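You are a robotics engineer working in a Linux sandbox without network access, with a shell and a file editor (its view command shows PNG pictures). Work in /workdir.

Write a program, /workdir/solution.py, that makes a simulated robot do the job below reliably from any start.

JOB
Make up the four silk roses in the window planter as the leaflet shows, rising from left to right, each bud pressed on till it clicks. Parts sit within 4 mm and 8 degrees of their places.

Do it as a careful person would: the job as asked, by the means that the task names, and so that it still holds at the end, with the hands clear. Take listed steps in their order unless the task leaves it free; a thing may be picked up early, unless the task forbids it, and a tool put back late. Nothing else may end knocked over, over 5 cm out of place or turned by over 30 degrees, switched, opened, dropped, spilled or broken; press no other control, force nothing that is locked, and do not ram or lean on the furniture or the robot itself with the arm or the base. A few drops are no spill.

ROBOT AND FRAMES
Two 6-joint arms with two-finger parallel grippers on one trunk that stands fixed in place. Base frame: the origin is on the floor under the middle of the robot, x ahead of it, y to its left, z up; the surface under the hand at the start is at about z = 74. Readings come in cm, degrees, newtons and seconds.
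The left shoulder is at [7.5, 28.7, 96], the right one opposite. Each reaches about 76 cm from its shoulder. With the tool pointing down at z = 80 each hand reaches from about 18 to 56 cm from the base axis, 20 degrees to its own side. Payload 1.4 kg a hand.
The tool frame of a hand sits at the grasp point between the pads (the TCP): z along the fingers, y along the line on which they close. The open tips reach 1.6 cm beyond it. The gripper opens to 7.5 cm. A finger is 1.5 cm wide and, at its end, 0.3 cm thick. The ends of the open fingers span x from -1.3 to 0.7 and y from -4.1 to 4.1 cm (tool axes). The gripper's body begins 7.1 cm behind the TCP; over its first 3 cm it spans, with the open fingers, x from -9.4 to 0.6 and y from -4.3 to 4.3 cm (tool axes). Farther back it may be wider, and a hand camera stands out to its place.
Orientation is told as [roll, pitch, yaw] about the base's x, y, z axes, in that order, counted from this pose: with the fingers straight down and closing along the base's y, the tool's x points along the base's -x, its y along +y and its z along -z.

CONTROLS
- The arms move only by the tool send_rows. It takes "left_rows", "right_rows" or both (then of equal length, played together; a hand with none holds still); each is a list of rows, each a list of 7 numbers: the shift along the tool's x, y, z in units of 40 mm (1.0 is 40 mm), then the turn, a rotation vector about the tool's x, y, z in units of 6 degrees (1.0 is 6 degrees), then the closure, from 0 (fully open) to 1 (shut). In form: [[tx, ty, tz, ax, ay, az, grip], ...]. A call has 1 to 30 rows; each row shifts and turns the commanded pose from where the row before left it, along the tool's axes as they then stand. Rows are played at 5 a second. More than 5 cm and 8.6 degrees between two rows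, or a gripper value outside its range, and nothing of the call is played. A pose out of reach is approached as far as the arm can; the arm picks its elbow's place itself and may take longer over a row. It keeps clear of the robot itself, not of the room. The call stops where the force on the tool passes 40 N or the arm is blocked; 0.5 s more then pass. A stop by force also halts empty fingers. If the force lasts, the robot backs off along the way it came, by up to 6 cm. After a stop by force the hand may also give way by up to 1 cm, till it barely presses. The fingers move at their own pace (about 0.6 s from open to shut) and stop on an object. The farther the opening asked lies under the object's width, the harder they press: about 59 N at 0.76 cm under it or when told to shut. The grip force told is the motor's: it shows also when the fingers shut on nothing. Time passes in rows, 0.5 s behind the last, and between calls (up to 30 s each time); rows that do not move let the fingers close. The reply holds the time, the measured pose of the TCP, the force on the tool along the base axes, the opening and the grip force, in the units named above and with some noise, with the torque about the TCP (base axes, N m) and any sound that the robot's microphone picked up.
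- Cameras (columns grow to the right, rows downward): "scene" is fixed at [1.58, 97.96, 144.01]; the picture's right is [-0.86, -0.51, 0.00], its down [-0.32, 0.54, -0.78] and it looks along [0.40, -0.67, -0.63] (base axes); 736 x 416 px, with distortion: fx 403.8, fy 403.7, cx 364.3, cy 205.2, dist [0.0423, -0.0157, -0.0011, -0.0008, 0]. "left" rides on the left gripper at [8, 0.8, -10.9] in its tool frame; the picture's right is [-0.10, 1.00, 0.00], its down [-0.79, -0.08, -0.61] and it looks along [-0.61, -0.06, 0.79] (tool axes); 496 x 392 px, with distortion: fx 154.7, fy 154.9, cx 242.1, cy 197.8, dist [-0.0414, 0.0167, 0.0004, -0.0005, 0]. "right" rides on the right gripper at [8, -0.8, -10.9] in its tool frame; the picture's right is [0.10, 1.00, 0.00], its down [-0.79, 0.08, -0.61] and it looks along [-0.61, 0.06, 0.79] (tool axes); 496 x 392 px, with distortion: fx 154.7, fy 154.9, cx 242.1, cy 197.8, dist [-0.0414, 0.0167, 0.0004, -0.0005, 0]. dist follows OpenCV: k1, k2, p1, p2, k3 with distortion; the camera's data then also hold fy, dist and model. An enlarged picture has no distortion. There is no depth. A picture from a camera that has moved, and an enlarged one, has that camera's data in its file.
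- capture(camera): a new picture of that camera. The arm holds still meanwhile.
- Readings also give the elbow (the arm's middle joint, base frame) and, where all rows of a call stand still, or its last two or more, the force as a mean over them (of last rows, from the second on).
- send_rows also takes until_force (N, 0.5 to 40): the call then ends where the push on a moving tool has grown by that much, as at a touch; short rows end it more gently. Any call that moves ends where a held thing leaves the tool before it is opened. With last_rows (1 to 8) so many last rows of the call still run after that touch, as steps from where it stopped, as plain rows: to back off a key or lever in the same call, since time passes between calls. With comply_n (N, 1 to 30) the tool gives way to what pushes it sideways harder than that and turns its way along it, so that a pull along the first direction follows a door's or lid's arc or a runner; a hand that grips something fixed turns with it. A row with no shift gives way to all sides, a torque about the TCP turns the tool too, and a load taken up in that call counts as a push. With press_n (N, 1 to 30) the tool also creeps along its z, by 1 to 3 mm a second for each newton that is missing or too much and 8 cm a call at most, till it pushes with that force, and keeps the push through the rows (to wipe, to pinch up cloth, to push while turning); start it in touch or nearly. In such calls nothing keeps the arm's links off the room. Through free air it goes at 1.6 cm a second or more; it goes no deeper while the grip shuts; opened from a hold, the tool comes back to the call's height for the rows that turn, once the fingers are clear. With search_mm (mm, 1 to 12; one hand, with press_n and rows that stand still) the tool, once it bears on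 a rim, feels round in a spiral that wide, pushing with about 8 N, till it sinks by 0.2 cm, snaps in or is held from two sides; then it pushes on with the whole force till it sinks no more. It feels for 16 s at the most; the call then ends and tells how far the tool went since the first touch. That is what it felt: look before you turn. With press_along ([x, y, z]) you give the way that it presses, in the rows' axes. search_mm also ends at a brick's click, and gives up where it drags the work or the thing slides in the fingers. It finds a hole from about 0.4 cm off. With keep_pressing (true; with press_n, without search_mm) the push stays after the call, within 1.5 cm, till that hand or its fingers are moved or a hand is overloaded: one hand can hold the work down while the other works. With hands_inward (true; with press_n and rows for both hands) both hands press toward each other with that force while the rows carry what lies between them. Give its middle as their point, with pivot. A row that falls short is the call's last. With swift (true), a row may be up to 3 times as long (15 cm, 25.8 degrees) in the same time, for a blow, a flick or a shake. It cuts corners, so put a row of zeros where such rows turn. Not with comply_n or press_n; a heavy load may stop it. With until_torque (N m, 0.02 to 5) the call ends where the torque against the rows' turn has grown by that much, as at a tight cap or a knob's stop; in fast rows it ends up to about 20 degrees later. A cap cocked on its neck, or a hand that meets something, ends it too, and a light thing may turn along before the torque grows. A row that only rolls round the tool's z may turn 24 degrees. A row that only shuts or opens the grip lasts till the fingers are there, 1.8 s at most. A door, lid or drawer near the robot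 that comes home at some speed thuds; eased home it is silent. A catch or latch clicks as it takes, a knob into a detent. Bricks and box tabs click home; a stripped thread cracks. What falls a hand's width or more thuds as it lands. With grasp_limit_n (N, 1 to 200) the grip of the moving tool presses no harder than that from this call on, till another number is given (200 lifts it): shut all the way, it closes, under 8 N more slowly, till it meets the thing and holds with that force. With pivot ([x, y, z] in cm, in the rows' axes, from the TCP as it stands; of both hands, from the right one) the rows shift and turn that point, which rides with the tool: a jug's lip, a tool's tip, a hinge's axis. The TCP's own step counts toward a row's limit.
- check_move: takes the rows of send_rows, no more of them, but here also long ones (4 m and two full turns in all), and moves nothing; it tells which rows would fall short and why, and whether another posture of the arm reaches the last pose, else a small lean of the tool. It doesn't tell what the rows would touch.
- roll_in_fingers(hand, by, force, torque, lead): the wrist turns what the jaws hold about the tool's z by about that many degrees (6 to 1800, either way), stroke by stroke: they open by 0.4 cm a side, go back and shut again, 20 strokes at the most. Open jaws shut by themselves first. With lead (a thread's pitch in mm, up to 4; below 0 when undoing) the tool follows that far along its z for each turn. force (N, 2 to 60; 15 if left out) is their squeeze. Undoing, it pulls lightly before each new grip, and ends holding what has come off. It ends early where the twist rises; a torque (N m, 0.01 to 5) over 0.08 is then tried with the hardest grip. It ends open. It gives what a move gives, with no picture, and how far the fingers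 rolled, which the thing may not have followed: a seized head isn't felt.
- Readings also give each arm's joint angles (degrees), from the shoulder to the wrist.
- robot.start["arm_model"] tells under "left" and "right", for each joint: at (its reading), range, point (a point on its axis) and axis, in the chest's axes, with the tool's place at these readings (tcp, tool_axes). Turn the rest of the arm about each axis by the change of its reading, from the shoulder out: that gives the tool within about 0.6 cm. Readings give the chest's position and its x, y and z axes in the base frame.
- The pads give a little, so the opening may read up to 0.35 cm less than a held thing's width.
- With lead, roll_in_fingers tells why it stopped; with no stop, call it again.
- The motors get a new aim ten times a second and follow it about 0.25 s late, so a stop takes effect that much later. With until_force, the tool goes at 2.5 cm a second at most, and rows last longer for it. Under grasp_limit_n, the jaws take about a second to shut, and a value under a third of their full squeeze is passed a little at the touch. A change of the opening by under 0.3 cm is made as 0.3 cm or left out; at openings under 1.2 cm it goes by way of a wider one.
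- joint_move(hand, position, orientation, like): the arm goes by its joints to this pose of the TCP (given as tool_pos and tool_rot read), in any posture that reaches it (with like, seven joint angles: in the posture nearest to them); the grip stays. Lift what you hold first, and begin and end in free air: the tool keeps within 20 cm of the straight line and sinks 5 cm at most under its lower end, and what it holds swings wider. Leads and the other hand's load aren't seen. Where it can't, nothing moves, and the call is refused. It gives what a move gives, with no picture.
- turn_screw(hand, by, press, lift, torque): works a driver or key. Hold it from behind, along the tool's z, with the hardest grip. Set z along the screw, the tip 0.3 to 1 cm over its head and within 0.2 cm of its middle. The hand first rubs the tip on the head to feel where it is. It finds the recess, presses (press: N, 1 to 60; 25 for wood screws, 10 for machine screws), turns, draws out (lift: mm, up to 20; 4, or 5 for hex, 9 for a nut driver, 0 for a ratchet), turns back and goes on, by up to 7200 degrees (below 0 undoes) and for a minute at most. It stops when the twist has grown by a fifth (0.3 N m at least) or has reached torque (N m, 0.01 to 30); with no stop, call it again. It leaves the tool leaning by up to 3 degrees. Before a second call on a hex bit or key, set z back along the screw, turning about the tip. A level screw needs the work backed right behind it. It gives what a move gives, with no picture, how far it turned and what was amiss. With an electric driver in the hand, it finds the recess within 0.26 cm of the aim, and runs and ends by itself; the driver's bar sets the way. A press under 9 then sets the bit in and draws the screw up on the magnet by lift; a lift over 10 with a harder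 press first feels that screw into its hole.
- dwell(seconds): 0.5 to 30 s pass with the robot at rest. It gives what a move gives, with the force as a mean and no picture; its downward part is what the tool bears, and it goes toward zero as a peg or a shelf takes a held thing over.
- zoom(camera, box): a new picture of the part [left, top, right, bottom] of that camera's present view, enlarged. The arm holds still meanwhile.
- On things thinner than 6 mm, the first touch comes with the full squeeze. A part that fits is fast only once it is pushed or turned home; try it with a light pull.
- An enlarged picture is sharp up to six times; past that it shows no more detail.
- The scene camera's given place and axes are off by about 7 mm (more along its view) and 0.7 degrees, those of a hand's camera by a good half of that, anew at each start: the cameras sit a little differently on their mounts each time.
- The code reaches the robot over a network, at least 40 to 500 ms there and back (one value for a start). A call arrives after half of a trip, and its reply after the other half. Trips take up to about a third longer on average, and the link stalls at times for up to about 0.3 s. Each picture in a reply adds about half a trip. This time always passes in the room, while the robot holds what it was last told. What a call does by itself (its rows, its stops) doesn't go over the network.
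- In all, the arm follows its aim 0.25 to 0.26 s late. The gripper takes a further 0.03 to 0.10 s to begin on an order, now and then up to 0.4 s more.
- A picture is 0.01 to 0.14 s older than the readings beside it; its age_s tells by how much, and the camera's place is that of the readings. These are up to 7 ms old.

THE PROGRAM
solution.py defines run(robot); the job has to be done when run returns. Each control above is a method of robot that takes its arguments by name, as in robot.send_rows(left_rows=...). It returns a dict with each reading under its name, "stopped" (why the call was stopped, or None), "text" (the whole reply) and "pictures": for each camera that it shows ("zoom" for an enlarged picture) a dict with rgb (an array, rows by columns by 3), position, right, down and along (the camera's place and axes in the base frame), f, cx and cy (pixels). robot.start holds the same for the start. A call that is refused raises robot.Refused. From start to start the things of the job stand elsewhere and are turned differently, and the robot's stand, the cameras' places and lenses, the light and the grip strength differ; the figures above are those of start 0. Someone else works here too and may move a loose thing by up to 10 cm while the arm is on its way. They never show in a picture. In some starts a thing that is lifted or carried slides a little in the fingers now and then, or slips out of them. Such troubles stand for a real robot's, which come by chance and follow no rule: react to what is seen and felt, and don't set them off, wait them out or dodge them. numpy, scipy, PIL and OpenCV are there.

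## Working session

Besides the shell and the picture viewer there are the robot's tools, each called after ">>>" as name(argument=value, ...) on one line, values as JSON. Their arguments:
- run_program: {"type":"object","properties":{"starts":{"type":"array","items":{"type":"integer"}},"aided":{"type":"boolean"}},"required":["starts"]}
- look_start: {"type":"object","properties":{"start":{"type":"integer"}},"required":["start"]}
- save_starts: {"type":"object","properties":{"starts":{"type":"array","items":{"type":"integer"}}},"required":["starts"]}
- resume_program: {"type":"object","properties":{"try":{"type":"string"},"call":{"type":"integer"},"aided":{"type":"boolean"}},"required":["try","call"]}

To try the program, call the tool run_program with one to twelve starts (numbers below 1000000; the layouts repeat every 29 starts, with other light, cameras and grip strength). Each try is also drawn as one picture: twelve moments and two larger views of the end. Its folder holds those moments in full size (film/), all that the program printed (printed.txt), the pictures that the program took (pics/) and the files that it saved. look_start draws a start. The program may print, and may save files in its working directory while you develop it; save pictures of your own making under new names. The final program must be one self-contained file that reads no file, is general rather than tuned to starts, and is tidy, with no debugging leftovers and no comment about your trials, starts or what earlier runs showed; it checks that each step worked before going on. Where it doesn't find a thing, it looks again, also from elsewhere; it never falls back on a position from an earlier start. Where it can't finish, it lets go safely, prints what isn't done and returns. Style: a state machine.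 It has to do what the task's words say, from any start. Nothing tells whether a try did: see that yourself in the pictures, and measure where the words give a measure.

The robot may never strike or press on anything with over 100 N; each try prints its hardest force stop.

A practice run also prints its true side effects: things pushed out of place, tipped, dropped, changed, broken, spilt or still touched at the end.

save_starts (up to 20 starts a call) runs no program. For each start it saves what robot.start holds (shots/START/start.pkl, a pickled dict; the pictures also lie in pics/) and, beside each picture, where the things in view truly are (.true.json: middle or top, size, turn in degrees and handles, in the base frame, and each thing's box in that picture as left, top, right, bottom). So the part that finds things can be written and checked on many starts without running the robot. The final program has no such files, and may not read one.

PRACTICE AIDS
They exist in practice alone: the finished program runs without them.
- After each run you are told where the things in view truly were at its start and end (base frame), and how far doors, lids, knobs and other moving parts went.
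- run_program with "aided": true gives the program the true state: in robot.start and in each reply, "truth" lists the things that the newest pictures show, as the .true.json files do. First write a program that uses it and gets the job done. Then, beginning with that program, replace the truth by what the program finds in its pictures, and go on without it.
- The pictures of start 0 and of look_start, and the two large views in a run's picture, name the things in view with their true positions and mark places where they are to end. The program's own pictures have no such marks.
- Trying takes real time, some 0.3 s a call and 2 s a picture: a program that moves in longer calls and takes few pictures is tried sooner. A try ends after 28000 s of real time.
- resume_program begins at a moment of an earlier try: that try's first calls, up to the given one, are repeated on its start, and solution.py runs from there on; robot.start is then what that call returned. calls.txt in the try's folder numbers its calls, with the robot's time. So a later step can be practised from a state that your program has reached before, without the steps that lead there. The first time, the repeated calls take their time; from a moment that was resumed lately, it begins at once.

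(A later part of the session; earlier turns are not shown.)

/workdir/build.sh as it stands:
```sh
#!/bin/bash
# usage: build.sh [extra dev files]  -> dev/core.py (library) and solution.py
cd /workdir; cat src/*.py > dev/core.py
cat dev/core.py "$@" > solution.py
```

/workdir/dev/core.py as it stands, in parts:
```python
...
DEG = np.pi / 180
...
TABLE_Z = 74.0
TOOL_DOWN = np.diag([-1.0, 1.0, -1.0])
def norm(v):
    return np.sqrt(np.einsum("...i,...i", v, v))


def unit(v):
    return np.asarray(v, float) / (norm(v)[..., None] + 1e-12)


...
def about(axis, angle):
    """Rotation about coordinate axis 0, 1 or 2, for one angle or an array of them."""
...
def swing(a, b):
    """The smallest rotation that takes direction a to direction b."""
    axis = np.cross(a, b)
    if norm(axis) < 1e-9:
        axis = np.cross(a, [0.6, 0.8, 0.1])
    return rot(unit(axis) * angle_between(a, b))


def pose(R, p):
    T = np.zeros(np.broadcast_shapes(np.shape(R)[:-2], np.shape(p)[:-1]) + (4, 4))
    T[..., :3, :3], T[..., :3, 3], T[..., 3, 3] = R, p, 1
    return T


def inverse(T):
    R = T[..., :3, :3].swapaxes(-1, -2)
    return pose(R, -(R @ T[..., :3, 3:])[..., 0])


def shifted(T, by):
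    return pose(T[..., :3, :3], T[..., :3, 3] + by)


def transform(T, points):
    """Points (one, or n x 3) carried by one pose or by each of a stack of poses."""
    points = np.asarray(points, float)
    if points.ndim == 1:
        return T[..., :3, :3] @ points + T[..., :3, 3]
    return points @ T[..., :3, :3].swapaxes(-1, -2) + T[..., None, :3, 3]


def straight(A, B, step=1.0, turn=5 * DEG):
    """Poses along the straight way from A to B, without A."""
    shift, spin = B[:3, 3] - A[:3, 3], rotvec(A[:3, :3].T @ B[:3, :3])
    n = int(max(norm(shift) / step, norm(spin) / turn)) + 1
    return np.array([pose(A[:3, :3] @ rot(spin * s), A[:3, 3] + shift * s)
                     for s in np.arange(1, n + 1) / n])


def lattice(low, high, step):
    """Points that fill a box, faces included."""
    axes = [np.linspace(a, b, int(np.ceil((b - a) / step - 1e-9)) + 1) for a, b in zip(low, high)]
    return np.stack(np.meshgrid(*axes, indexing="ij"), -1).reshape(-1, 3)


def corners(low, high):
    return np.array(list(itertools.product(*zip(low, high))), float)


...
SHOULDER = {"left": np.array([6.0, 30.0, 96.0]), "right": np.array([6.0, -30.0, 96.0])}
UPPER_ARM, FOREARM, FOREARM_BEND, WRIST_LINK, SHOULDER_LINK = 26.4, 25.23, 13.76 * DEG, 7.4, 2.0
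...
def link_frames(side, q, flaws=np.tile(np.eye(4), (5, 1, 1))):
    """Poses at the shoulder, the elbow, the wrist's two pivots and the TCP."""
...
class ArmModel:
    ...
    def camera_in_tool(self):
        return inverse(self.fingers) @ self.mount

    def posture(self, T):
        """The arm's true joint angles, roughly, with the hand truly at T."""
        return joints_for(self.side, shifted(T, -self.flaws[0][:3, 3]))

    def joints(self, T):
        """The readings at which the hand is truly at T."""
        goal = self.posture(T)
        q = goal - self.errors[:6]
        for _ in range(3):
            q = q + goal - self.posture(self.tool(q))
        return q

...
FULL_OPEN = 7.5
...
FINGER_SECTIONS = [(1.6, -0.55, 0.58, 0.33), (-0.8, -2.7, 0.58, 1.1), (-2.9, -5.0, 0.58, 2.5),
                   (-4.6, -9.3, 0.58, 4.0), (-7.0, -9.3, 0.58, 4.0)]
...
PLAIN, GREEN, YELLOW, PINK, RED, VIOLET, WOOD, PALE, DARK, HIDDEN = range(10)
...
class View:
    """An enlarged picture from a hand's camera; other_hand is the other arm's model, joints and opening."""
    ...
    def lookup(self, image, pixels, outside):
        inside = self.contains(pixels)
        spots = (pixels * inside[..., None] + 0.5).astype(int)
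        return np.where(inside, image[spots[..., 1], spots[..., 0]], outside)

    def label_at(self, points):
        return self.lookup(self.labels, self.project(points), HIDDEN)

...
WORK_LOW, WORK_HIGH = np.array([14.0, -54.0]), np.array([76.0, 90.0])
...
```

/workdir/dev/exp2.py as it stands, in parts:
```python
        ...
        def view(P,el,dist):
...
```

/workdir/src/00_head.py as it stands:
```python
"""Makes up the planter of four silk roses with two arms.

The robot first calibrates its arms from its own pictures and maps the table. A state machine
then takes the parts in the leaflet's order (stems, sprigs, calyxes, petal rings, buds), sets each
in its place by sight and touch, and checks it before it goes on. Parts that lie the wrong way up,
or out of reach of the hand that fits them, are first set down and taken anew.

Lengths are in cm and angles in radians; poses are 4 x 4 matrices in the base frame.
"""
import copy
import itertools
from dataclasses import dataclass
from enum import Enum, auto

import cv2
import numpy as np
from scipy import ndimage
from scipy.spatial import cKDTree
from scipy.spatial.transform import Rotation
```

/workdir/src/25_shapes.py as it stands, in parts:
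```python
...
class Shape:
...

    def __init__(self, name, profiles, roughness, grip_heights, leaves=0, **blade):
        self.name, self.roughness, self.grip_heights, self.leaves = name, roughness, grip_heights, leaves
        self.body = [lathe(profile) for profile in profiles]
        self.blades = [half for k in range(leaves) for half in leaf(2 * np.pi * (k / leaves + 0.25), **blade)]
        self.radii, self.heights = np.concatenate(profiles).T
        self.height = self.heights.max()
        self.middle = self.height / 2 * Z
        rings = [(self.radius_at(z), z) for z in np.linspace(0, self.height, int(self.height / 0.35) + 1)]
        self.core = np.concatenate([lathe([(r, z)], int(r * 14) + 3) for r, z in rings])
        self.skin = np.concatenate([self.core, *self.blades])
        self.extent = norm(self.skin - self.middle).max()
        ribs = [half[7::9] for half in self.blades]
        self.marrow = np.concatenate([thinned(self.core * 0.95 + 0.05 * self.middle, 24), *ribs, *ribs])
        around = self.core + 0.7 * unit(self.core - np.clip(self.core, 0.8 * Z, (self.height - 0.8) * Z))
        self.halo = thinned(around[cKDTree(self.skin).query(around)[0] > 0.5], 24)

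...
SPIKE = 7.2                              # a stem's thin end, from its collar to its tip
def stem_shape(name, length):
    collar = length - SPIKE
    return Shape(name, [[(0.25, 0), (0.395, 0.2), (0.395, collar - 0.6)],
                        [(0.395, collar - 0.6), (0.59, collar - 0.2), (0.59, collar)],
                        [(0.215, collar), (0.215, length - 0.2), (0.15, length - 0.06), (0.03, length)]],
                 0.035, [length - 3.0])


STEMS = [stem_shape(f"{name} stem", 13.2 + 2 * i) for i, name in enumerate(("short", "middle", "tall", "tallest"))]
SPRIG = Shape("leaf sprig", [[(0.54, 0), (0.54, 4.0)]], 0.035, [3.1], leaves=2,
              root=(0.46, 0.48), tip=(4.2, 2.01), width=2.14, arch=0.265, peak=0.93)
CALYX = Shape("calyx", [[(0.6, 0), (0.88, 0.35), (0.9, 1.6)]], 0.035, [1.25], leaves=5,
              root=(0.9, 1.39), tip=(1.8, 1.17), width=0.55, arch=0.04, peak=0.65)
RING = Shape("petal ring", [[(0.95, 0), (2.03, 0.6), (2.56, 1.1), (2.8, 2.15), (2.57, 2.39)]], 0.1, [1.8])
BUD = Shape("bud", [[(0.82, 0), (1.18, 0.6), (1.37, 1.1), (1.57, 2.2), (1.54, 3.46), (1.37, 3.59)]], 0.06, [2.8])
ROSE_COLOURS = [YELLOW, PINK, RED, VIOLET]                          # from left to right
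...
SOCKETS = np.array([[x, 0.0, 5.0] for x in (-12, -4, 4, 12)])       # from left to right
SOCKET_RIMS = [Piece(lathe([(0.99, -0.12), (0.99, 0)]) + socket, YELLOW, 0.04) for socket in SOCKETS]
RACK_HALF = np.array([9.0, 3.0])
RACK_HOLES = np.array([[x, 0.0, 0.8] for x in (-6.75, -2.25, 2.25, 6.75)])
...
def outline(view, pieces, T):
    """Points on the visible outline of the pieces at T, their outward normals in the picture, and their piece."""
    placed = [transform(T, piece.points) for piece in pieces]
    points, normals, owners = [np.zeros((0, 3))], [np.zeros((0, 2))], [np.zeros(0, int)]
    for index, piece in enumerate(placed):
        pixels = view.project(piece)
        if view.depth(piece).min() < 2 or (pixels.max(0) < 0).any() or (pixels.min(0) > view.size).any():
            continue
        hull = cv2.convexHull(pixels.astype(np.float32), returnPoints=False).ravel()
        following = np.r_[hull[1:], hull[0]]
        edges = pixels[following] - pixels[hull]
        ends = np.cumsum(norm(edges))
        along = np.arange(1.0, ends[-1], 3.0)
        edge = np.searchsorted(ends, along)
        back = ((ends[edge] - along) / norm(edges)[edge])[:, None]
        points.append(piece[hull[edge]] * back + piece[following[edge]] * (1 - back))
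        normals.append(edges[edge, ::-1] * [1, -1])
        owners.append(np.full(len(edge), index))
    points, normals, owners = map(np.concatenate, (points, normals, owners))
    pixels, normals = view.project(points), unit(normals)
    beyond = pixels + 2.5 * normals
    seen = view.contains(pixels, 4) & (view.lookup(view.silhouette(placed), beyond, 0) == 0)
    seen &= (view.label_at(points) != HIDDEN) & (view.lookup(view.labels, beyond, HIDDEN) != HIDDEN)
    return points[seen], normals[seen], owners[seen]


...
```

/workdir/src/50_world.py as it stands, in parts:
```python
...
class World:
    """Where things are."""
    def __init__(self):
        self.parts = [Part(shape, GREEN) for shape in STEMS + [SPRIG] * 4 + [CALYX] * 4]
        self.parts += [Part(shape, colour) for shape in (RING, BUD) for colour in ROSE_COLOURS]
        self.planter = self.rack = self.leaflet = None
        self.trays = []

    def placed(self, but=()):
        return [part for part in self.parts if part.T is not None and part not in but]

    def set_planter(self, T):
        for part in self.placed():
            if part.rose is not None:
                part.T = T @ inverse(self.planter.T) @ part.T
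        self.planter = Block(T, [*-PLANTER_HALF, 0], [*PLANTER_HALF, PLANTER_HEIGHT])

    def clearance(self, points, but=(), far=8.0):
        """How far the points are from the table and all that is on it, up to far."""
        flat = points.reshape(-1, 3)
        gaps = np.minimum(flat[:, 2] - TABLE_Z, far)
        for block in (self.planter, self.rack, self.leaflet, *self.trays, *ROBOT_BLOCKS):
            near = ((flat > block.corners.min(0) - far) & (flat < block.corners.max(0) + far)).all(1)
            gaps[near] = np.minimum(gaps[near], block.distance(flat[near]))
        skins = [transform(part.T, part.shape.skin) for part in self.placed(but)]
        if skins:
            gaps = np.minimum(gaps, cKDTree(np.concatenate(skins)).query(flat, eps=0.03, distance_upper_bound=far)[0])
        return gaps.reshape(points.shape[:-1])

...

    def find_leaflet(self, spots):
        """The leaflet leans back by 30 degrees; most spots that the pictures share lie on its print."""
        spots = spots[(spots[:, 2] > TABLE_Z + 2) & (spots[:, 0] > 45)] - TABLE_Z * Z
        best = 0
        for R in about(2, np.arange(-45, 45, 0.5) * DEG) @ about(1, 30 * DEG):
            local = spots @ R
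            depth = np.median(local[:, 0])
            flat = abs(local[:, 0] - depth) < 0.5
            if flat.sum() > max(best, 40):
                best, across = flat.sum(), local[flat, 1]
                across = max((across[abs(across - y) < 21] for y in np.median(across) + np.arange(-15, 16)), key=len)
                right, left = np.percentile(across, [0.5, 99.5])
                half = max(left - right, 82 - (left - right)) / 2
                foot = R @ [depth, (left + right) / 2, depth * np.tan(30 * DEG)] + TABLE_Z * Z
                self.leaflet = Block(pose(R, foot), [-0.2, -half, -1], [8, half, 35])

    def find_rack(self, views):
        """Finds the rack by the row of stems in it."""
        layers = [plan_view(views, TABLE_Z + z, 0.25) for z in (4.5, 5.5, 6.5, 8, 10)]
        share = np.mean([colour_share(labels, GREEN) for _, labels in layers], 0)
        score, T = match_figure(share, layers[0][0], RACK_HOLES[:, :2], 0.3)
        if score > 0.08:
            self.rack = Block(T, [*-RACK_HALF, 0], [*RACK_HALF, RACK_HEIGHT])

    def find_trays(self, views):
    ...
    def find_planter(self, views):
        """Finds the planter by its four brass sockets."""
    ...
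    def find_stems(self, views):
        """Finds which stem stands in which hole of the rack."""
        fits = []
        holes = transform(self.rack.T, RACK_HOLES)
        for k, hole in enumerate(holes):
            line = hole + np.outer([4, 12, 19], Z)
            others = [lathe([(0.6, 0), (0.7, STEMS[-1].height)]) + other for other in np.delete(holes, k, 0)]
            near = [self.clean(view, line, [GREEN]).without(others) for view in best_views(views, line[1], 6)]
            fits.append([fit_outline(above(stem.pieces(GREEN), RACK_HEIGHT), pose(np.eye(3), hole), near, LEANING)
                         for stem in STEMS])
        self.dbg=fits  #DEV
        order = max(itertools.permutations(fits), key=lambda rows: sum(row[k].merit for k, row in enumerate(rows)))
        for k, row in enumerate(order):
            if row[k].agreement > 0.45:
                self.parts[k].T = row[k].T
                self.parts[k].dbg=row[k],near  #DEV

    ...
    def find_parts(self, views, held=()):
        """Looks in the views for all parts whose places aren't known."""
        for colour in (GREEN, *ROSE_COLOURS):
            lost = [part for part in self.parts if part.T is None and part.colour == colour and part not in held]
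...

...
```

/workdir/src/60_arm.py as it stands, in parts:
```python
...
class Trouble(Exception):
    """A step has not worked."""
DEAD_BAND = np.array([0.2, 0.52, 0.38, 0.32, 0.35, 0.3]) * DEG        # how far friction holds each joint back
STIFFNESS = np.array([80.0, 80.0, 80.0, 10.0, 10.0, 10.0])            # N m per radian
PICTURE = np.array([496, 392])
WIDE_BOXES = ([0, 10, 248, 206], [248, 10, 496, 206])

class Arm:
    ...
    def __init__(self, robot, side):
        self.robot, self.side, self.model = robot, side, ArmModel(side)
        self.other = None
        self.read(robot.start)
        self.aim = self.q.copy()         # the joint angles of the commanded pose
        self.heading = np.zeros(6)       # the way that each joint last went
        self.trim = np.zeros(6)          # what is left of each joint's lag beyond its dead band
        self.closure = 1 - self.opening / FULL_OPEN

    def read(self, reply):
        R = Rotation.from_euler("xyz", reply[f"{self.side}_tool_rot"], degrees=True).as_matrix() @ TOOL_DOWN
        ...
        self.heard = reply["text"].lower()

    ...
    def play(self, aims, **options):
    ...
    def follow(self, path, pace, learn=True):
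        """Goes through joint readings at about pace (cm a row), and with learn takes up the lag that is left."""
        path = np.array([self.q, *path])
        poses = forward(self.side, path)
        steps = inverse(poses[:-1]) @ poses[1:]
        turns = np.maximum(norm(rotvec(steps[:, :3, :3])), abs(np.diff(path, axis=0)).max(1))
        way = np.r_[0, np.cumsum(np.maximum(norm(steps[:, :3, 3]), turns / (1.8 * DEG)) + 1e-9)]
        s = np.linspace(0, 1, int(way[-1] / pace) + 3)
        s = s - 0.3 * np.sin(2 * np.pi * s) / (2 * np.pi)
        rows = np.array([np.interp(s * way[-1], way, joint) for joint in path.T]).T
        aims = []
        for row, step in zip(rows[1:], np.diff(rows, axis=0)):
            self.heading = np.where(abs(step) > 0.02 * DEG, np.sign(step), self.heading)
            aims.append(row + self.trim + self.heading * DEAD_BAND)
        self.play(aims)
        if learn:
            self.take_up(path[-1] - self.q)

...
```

View /workdir/pics/m.png

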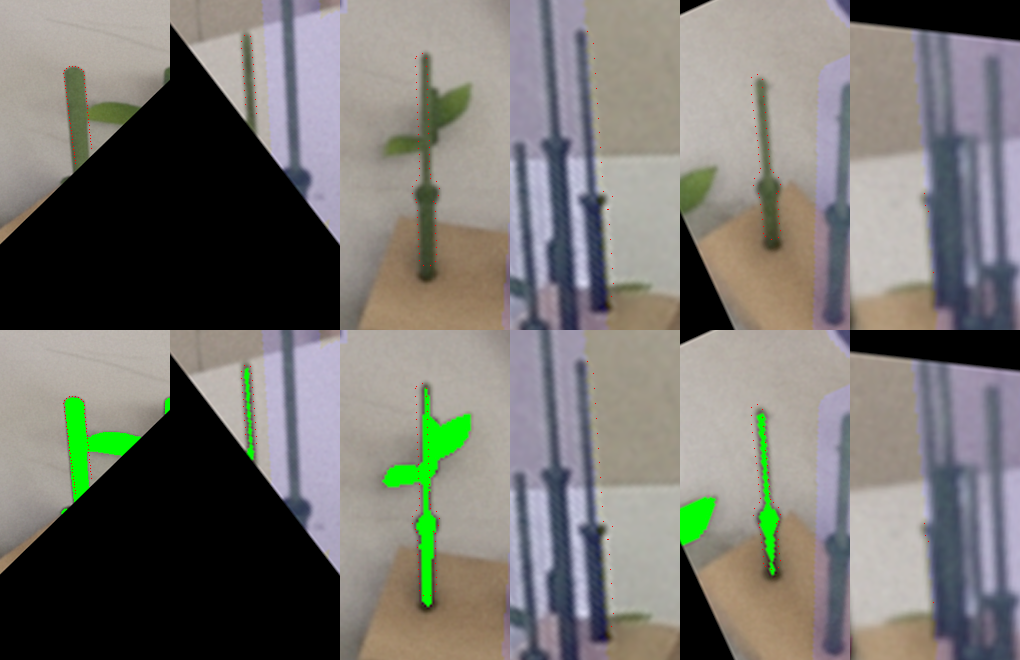

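```bash
cd /workdir; python - <<'E'
p='src/25_shapes.py';s=open(p).read()
s=s.replace('''    seen &= (view.label_at(points) != HIDDEN) & (view.lookup(view.labels, beyond, HIDDEN) != HIDDEN)
''','''    for spots in (beyond, pixels - 2.5 * normals):
        seen &= view.lookup(view.labels, spots, HIDDEN) != HIDDEN
''')
s=s.replace('''    def __init__(self, name, profiles, roughness, grip_heights, leaves=0, **blade):
        self.name, self.roughness, self.grip_heights, self.leaves = name, roughness, grip_heights, leaves
''','''    def __init__(self, name, profiles, roughness, grip_width, grip_heights, leaves=0, **blade):
        self.name, self.roughness, self.leaves = name, roughness, leaves
        self.grip_width, self.grip_heights = grip_width, grip_heights
''')
s=s.replace("0.035, [length - 3.0])","0.035, 0.43, [length - 3.0, length - 5.0])")
s=s.replace("0.035, [3.1], leaves=2","0.035, 1.08, [3.1], leaves=2").replace("0.035, [1.25], leaves=5","0.035, 3.3, [1.25], leaves=5")
s=s.replace("0.1, [1.8])","0.1, 5.6, [2.0])").replace("(1.37, 3.59)]], 0.06, [2.8])","(1.37, 3.59)]], 0.06, 3.1, [2.8])")
s=s.replace('''RACK_HALF =''','''SOCKET_DEPTH = 4.0
SEATS = {SPRIG: SPIKE, CALYX: 3.2, RING: 1.6, BUD: 1.0}             # how far each part's foot sits below the tip
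LEAF_HEADING = 50 * DEG                                             # a sprig's turn against the planter
RACK_HALF =''')
open(p,'w').write(s)
p='src/50_world.py';s=open(p).read()
s=s.replace("if row[k].agreement > 0.45:","if row[k].agreement > 0.35:")
s=s.replace('''    def set_planter(self, T):''','''    def rose(self, index):
        """The parts that sit on this rose, from the stem up."""
        return [part for part in self.parts if part.rose == index]

    def mouth(self, index):
        """Where the rose's next part goes in or on: the rim of its socket, or the tip of its stem."""
        stem = self.parts[index]
        if stem.rose is None:
            return self.planter.T @ pose(np.eye(3), SOCKETS[index])
        return pose(swing(Z, stem.T[:3, 2]) @ self.planter.T[:3, :3], transform(stem.T, 2 * stem.shape.middle))

    def set_planter(self, T):''')
s=s.replace('''    def find_leaflet(self''','''    def find_room(self):
        """The table surely reaches over all that lies between the things on it."""
        feet = [block.corners[::2] for block in (self.planter, self.rack, *self.trays)]
        hull = cv2.convexHull(np.vstack(feet + [part.middle for part in self.placed()])[:, :2].astype(np.float32))
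        spots = lattice([*WORK_LOW, TABLE_Z], [*WORK_HIGH, TABLE_Z], 1.5)
        self.table = spots[[cv2.pointPolygonTest(hull, spot[:2], True) > 1.5 for spot in spots]]

    def free_spots(self, part, count):
        """Bare places on the table, first those that both arms reach well."""
        room = self.clearance(self.table + Z, [part], far=9.0, table=False)
        reach = np.max([norm((self.table - shoulder)[:, :2]) for shoulder in SHOULDER.values()], 0)
        merit, spots = room - 0.25 * np.maximum(reach - 46, 0), []
        for _ in range(count):
            spots.append(self.table[merit.argmax()])
            merit = merit - np.maximum(9 - norm(self.table - spots[-1]), 0)
        return spots

    def find_leaflet(self''')
s=s.replace('''    def clearance(self, points, but=(), far=8.0):''','''    def clearance(self, points, but=(), far=8.0, table=True):''')
s=s.replace('''        gaps = np.minimum(flat[:, 2] - TABLE_Z, far)
''','''        gaps = np.minimum(flat[:, 2] - TABLE_Z * table, far)
''')
s=s.replace("self.planter = self.rack = self.leaflet = None","self.planter = self.rack = self.leaflet = self.table = None")
open(p,'w').write(s)

p='src/60_arm.py';s=open(p).read()
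s=s.replace('''        self.closure = 1 - self.opening / FULL_OPEN
''','''        self.closure = 1 - self.opening / FULL_OPEN
        self.part = self.hold = None     # what the hand holds, and its pose in the tool frame
''')
a=s.index('        aims = []');
s=s[:a]+'''        moving, aims = np.ptp(path, axis=0) > 0.08 * DEG, []
        for row, step in zip(rows[1:], np.diff(rows, axis=0)):
            self.heading = np.where(abs(step) > 0.02 * DEG, np.sign(step), self.heading) * moving
            aims.append(row + self.trim + self.heading * DEAD_BAND)
        self.play(aims)
        if learn:
            self.take_up(path[-1] - self.q)

    def take_up(self, lag):
        self.trim = np.clip(self.trim + 0.6 * lag, -1.2 * DEG, 1.2 * DEG)

    def line(self, T, pace=1.0, learn=True):
        self.follow(self.model.joints(straight(self.tool, T)), pace, learn)

    @property
    def held(self):
        return self.tool @ self.hold

    def ease(self, T):
        """Brings the held part gently toward T, taking up only its lag sideways. Returns how far off it stays."""
        tool = T @ inverse(self.hold)
        self.line(tool, 0.4, learn=False)
        miss = (self.held - T)[:3, 3]
        self.take_up(self.model.joints(tool) - self.model.joints(shifted(tool, miss * [1, 1, 0])))
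        return miss

    def bear(self, q, force):
        """Sets the aim so far beyond the joint readings q that the held part pushes with this force (N)."""
        grip = self.model.tool(q + np.r_[np.zeros((1, 6)), 1e-4 * np.eye(6)])[:, :3, 3]
        torques = (grip[1:] - grip[0]) / 1e-4 @ force / 100
        aim = q + self.trim + torques * (1 / STIFFNESS + self.model.errors[6:12]) + np.tanh(torques / 0.2) * DEAD_BAND
        self.play(np.linspace(self.aim, aim, int(abs(aim - self.aim).max() / DEG) + 3)[1:])

    def grip(self, force):
        self.closure = 1.0
        self.play([self.aim] * 3, grasp_limit_n=force)

    def open(self, width):
        self.closure = 1 - width / FULL_OPEN
        self.play([self.aim] * 2)

    def zoom(self, box):
        picture = self.robot.zoom(camera=self.side, box=[int(round(b)) for b in box])["pictures"]["zoom"]
        return View(self.model, picture, self.opening, (self.other.model, self.other.q, self.other.opening))

    def look(self, points, margin):
        """An enlarged picture of the points and of so much around them."""
        local = transform(inverse(self.model.camera(self.q)), points)
        pixels = local[:, :2] / np.maximum(local[:, 2:], 1) * FOCAL_LENGTH + PICTURE_CENTRE
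        needed = np.ptp(pixels, axis=0) + 2 * margin * FOCAL_LENGTH / max(local[:, 2].mean(), 1)
        size = PICTURE * np.clip((needed / PICTURE).max(), 1 / 6, 0.7)
        corner = np.clip((pixels.min(0) + pixels.max(0) - size) / 2, 0, PICTURE - size)
        return self.zoom([*corner, *corner + size])


'''
s=s.replace("PICTURE = np.array([496, 392])\n","PICTURE, PICTURE_CENTRE, FOCAL_LENGTH = np.array([496, 392]), np.array([245, 197]), 153.0\n")
open(p,'w').write(s)
s=open('src/00_head.py').read().replace("import itertools","import functools\nimport itertools");open('src/00_head.py','w').write(s)
E
cat > src/70_plan.py <<'E'
# ---------------------------------------------------------------------------------------------
# Planning: free ways, viewpoints and grasps
# ---------------------------------------------------------------------------------------------

SPINS = pose(about(2, np.arange(30) * 12 * DEG), np.zeros(3))
GRIP_POINTS = {(-0.25, 0, 0.8): 0.0, (-0.05, 0, 1.25): 2.5}           # in the tool frame, each with its cost
TUCKED = np.array([-20, 110, 60, 0, 0]) * DEG
HOVER, MOUTH_GAP = 6.0, 1.5              # how high a hand waits over a grasp, and a part over its socket or stem
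REGRASP_COST = 4.0


def hand_beads(opening):
    """Balls (centre in the tool frame, radius) that fill the fingers, the gripper and the camera."""
    heights, back, front, _ = np.array(FINGER_SECTIONS[::-1]).T
    beads = []
    for z, count in ((1.45, 3), (0.9, 3), (0.2, 3), (-0.7, 3), (-1.8, 3), (-3.2, 3), (-5.2, 4)):
        r = 0.15 + 0.15 * (1.45 - z)
        across = np.linspace(np.interp(z, heights, back) + r, np.interp(z, heights, front) - r, count)
        beads += [(x, side * (opening / 2 + r), z, r) for x in across for side in (-1, 1)]
    beads += [(x, y, -8.3, 2.2) for x in (-7.8, -4.4, -1.0) for y in (-2.8, 0, 2.8)]
    beads += [(-4.4, 0, z, 3.6) for z in (-12, -16.5)] + [(x, 0, -12, 1.2) for x in (0.5, 3, 5.5)]
    return np.array(beads + [(8.6, 0, -11.8, 2.4)])


def body_beads(model, tools, opening):
    """Centres and radii of balls that fill the whole arm, for each pose of its hand."""
    shoulder, elbow, pitch, _, _ = link_frames(model.side, model.posture(tools), model.flaws)
    hand = hand_beads(opening)
    links = [transform(shoulder, np.outer([12, 19, 26], Z)), transform(elbow, np.outer([7, 13, 19, 25], Z)),
             transform(pitch, [(0, 0, 4), (-4, 0, WRIST_LINK), (-7.5, 0, WRIST_LINK)])]
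    return np.concatenate([transform(tools, hand[:, :3]), *links], -2), np.r_[hand[:, 3], np.full(10, 4.2)]


def open_width(shape):
    return min(shape.grip_width + 1.6, FULL_OPEN)


def seat_depth(shape):
    return SEATS.get(shape, SOCKET_DEPTH)


def seat_spins(shape):
    """The turns, against the planter, with which a part may sit on its rose."""
    return SPINS[::15] @ pose(about(2, LEAF_HEADING), np.zeros(3)) if shape is SPRIG else SPINS


@functools.cache
def grasps_of(shape):
    """Poses of the hand in the part's frame, by spin and by kind, and what each costs (infinite: it won't do)."""
    kinds = [(pose(R, height * Z - R @ point), cost) for height in shape.grip_heights
             for point, cost in GRIP_POINTS.items() for R in about(1, np.arange(-180, 180, 10) * DEG) @ TOOL_DOWN]
    grasps = SPINS[:, None] @ np.array([grasp for grasp, _ in kinds])
    costs = np.tile([cost for _, cost in kinds], (len(SPINS), 1))
    jutting = shape.skin[norm(shape.skin[:, :2]) > shape.grip_width / 2 + 0.17]
    if len(jutting):
        beads = hand_beads(shape.grip_width)
        gaps = cKDTree(jutting).query(transform(grasps, beads[:, :3]), distance_upper_bound=4)[0] - beads[:, 3]
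        costs[gaps.min(-1) < 0.35] = np.inf
    if shape is CALYX:                   # the pads take one sepal on one side and two on the other
        costs[np.arange(len(SPINS)) % 3 > 0] += 4
    return grasps, costs


class Planner:
    def __init__(self, world, arms):
        self.world, self.arms, self.random = world, arms, np.random.default_rng(0)

    def clearance(self, arm, points, but=(), other_tool=None):
        """How far the points are from all things and, given the pose of its hand, from the other arm."""
        gaps = self.world.clearance(points, but)
        if other_tool is not None:
            centres, radii = body_beads(arm.other.model, other_tool, arm.other.opening)
            distances, nearest = cKDTree(centres).query(points, distance_upper_bound=14)
            gaps = np.minimum(gaps, distances - np.r_[1.7 * radii, 0][nearest])
        return gaps

    def gaps(self, arm, tools, opening, but=(), other_tool=None):
        """The room around each ball of the arm, for each pose of its hand."""
        centres, radii = body_beads(arm.model, tools, opening)
        return self.clearance(arm, centres, but, other_tool) - radii

    def route(self, arm, goal):
        """Joint readings along a free way to the goal, over raised postures where need be."""
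        def detours(q):
            tucked = np.r_[q[0], TUCKED]
            raised = shifted(arm.model.tool(q), np.outer([4, 9, 16], Z))
            return [q, *arm.model.joints(raised)[arm.model.slack(raised) > DEG], (q + tucked) / 2, tucked,
                    *(q - np.outer([10, 22, 35], np.eye(6)[1]) * DEG)]

        def steps(a, b):
            return np.linspace(a, b, int(abs(a - b).max() / (2 * DEG)) + 2)[1:]

        def room(path):
            tools = arm.model.tool(path)
            gaps = self.gaps(arm, tools, arm.opening, other_tool=arm.other.tool).min(1)
            if arm.part:
                load = transform(tools @ arm.hold, arm.part.shape.marrow)
                gaps = np.minimum(gaps, self.clearance(arm, load, other_tool=arm.other.tool).min(1))
            return gaps

        def cost(a, b):
            gaps = room(steps(a, b))
            return len(gaps) + 2 * (np.maximum(3.5 - gaps, 0) ** 2).sum() + 500 * np.maximum(0.6 - gaps, 0).sum()

        starts, ends = ([(cost(q, via), via) for via in detours(q)] for q in (arm.q, goal))
        pairs = [(out + back, a, b) for out, a in starts for back, b in ends]
        least, path = np.inf, None
        for known, a, b in sorted(pairs, key=lambda pair: pair[0]):
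            if known + len(steps(a, b)) < least and (total := known + cost(a, b)) < least:
                least, path = total, np.concatenate([steps(arm.q, a), steps(a, b), steps(b, goal)])
        gaps = room(path)
        if gaps.min() < min(gaps[0], gaps[-1], 0) - 0.3:
            raise Trouble(f"the {arm.side} arm has no free way")
        return path

    def viewpoint(self, arm, point, distance, slope, unlike=(), but=(), other_tool=None):
        """Cost and pose of the hand for a clear look down at the point, at about this distance and slope.

        The look is to cross those from the places in unlike.
        """
        bearing, dip, stretch, turn, pitch = self.random.uniform(
            [-np.pi, slope - 15 * DEG, 1, -50 * DEG, 0], [np.pi, slope + 20 * DEG, 2.6, 50 * DEG, 80 * DEG], (8000, 5)).T
        sights = about(2, bearing) @ about(1, dip) @ X
        R, camera = about(2, bearing + turn) @ about(1, -pitch) @ TOOL_DOWN, arm.model.camera_in_tool()
        tools = pose(R, point - (distance * stretch)[:, None] * sights - R @ camera[:3, 3])
        local = transform(inverse(tools @ camera), point)
        column, row = local[:, :2].T / np.maximum(local[:, 2], 1e-3)
        usable = (abs(column) < 0.8) & (row > -0.85) & (row < -0.4) & (arm.model.slack(tools) > 5 * DEG)
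        costs = 1.5 * stretch + ((dip - slope) / (25 * DEG)) ** 2
        for eye in unlike:
            costs += 4 * (unit(sights[:, :2]) @ unit((point - eye)[:2])) ** 4
        best = np.flatnonzero(usable)[np.argsort(costs[usable])[:250]]
        tools, other_tool = tools[best], arm.other.tool if other_tool is None else other_tool
        lines = point - sights[best, None] * np.r_[-12:0:3, 3:distance:1.5][:, None]
        blocked = np.clip(2.5 - self.clearance(arm, lines, but, other_tool), 0, 2.5).sum(1)
        room = self.gaps(arm, tools, FULL_OPEN, other_tool=other_tool).min(1)
        costs = np.where(room > 2.5, costs[best] + 0.6 * blocked, np.inf)
        return (costs.min(), tools[costs.argmin()]) if len(best) else (np.inf, None)

    def hand_costs(self, arm, tools, opening, lift, but=()):
        """What it costs to come down from so high to each pose of the hand; infinite where it can't be done."""
        costs = np.full(tools.shape[:-2], np.inf)
        slack = np.minimum(arm.model.slack(tools), arm.model.slack(shifted(tools, lift * Z)))
        usable = (slack > 4 * DEG) & (tools[..., 2, 2] < 0.1)
        costs[usable] = 8 * DEG / slack[usable] + (tools[usable][:, 2, 1] / 0.35) ** 2
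        for height in (0, 0.4 * lift, lift):
            usable = np.isfinite(costs)
            gaps = self.gaps(arm, shifted(tools[usable], height * Z), opening, but)
            costs[usable] += np.where(gaps.min(1) > 0, 6 * (np.maximum(0.7 - gaps, 0) ** 2).sum(1), np.inf)
        return costs

    def fitting_costs(self, arm, part, rose, tools):
        """The same at the part's seat, where a hand that leans outward sees best what it does."""
        costs = self.hand_costs(arm, tools, open_width(part.shape), seat_depth(part.shape) + MOUTH_GAP,
                                [part, *self.world.rose(rose)[:1]])
        return costs + ((np.arctan2(-tools[..., 2, 0], -tools[..., 2, 2]) - 32 * DEG) / (20 * DEG)) ** 2

    def seats(self, part, rose):
        return self.world.mouth(rose) @ shifted(seat_spins(part.shape), -seat_depth(part.shape) * Z)

    def grasp_costs(self, part, T, but=()):
        """By arm, spin and kind, the cost of each grasp of the part at T."""
        grasps, own = grasps_of(part.shape)
        costs = np.array([own, own])
        for arm, cost in zip(self.arms, costs):
            cost[own < np.inf] += self.hand_costs(arm, T @ grasps[own < np.inf], open_width(part.shape), HOVER, but)
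        return costs

    def direct_costs(self, part, rose):
        """By arm, spin and kind of grasp, the cost of fitting the part to the rose."""
        tools = self.seats(part, rose)[0] @ grasps_of(part.shape)[0]
        costs = np.array([self.fitting_costs(arm, part, rose, tools) for arm in self.arms])
        return best_of_alike(costs, len(seat_spins(part.shape)))

    def rests(self, part, direct, lying):
        """Poses in which the part may be set down, the cost from each on, and that of each grasp by way of them."""
        shape, poses, costs = part.shape, [], []
        for spot in self.world.free_spots(part, 6):
            poses += list(shifted(SPINS, spot))
            first = self.grasp_costs(part, poses[-len(SPINS)], [part])
            own = np.nan_to_num(grasps_of(shape)[1], posinf=1e3)
            costs += [np.roll(first - own, -k, 1) + own for k in range(len(SPINS))]
        for spot, spin in itertools.product(self.world.free_spots(part, 2), SPINS[::4]) if lying else ():
            for R in (spin @ pose(about(1, np.pi / 2), np.zeros(3)) @ SPINS[:1])[:, :3, :3]:
                T = pose(R, spot - R @ shape.middle - (shape.skin @ R[2]).min() * Z)
                alike = SPINS[::len(SPINS) // (shape.leaves or len(SPINS))]
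                poses += list(T @ alike)
                costs += [self.grasp_costs(part, T, [part])] * len(alike)
        poses, costs = np.array(poses), best_of_alike(np.array(costs), shape.leaves or len(SPINS))
        costs[self.world.clearance(transform(poses, shape.marrow), [part], table=False).min(1) < 1.2] = np.inf
        by_rest = np.inf
        for _ in range(3):
            onward = (costs + np.minimum(direct, by_rest)).min((1, 2, 3)) + REGRASP_COST
            by_rest = (costs + onward[:, None, None, None]).min(0)
        return poses, onward, by_rest


def best_of_alike(costs, count):
    """For costs by spin and kind, the least among the count spins that come to the same."""
    folded = costs.reshape(*costs.shape[:-2], count, -1, costs.shape[-1])
    return np.broadcast_to(folded.min(-3, keepdims=True), folded.shape).reshape(costs.shape).copy()


E
./build.sh; cd dev; cat > t_plan.py <<'E'
from dl import *
import os
class A: pass
def world(s):
    f=f'/tmp/world{s}.pkl'
    if not os.path.exists(f):
        run=f'009_start{s}';models,V=load(run,2);P=np.load(f'cal/L{run}.npy')
        W=World();W.find_leaflet(P);W.find_rack(V);W.find_trays(V);W.find_planter(V);W.find_stems(V);W.find_parts(V)
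        pickle.dump((models,[p.T for p in W.parts],W.planter,W.rack,W.leaflet,W.trays),open(f,'wb'))
    W=World();models,Ts,W.planter,W.rack,W.leaflet,W.trays=pickle.load(open(f,'rb'))
    for p,T in zip(W.parts,Ts): p.T=T
    W.find_room();arms=[]
    for h,az in (('left',60),('right',-40)):
        a=A();a.side=h;a.model=models[h];a.q=np.r_[az*DEG,TUCKED];a.tool=a.model.tool(a.q);a.opening=7.5;a.part=None;arms.append(a)
    arms[0].other,arms[1].other=arms[::-1]
    return W,arms
if __name__=='__main__':
  for s in map(int,sys.argv[1:]):
    W,arms=world(s);P=Planner(W,arms);t=time.process_time();out=[]
    for i,p in enumerate(W.parts):
        k=i%4;here=P.grasp_costs(p,p.T);d=P.direct_costs(p,k);c=here+d;tag=''
        if c.min()>6:
            for ly in (False,True):
                poses,on,by=P.rests(p,d,ly)
                if (here+by).min()<c.min(): c=here+by;tag='**' if ly else '*'
                if c.min()<99: break
        a=np.unravel_index(c.argmin(),c.shape)
        out.append(f'{"LR"[a[0]]}{c.min():.0f}{tag}'+(f'(h{here.min():.0f} d{d.min():.0f})' if c.min()>12 else '')+(' |' if k==3 else ''))
        p.T=P.seats(p,k)[0];p.rose=k
    print(s,f'{time.process_time()-t:.0f}s',*out)
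E
export OMP_NUM_THREADS=1; (python t_plan.py {0..5} & python t_plan.py {6..11}; wait) | sort -n -s
```

```text
0 10s L0 L1 L0 L1 | L0 L0 L1 Linf(h12 d0) | L3 L3 L3 L6 | L1 L0 L1 R1 | R18**(h1 d1) L4 L4 L4 |
1 10s L0 L1 L0 L1 | L0 L0 L0 Linf(hinf d0) | L3 L3 L3 L15(h14 d0) | L1 L1 L1 R1 | L3 R8 L9* L4 |
2 6s L1 L1 L0 L1 | L0 L0 L0 L16(h8 d0) | L3 L3 L3 R8 | L1 L1 R1 R1 | L3 L4 L5 L4 |
3 6s L0 L0 L0 L0 | L0 L0 L0 L0 | L7 R4 R5 L8 | L0 R1 L1 L0 | L3 L4 L3 L4 |
4 4s L0 L0 L0 L0 | L0 L0 L0 L0 | L2 L3 L3 L3 | L1 L1 R3 L0 | L3 L4 L3 L4 |
5 5s L0 L0 L0 L0 | L0 L1 L1 L0 | L3 L7 R3 L3 | L1 R2 R1 R0 | L3 L4 L3 L4 |
6 6s L0 L0 L0 L0 | L0 L1 L1 L0 | L3 L3 L3 L3 | R5* L1 L3 R1 | L3 L4 L11 L4 |
7 6s L0 L0 L0 L0 | L0 L0 L0 L1 | L3 L18(h0 d0) L4 L3 | L0 L0 R2 L1 | L3 L4 L4 R11 |
8 5s L0 L0 L0 L0 | L0 L0 L0 L1 | L3 L3 L4 L4 | L0 L0 L1 R1 | L3 R7 R7 L4 |
9 8s L0 L0 L0 L0 | L1 L0 L0 L0 | L3 L3 L3 L8 | L0 L0 R2 L1 | L4 L4 L13**(h2 d1) R11** |
10 8s L0 L0 L0 L1 | L0 L0 L1 L1 | L3 L3 L3 R3 | L6 L0 R1 R1 | L4 R11** L4 R4 |
11 11s L0 L0 L0 L0 | L0 L0 L38**(h11 d0) L1 | L3 Linf(hinf d0) L3 L4 | R1 R1 R0 R0 | L3 R4 R7 R4 |
```

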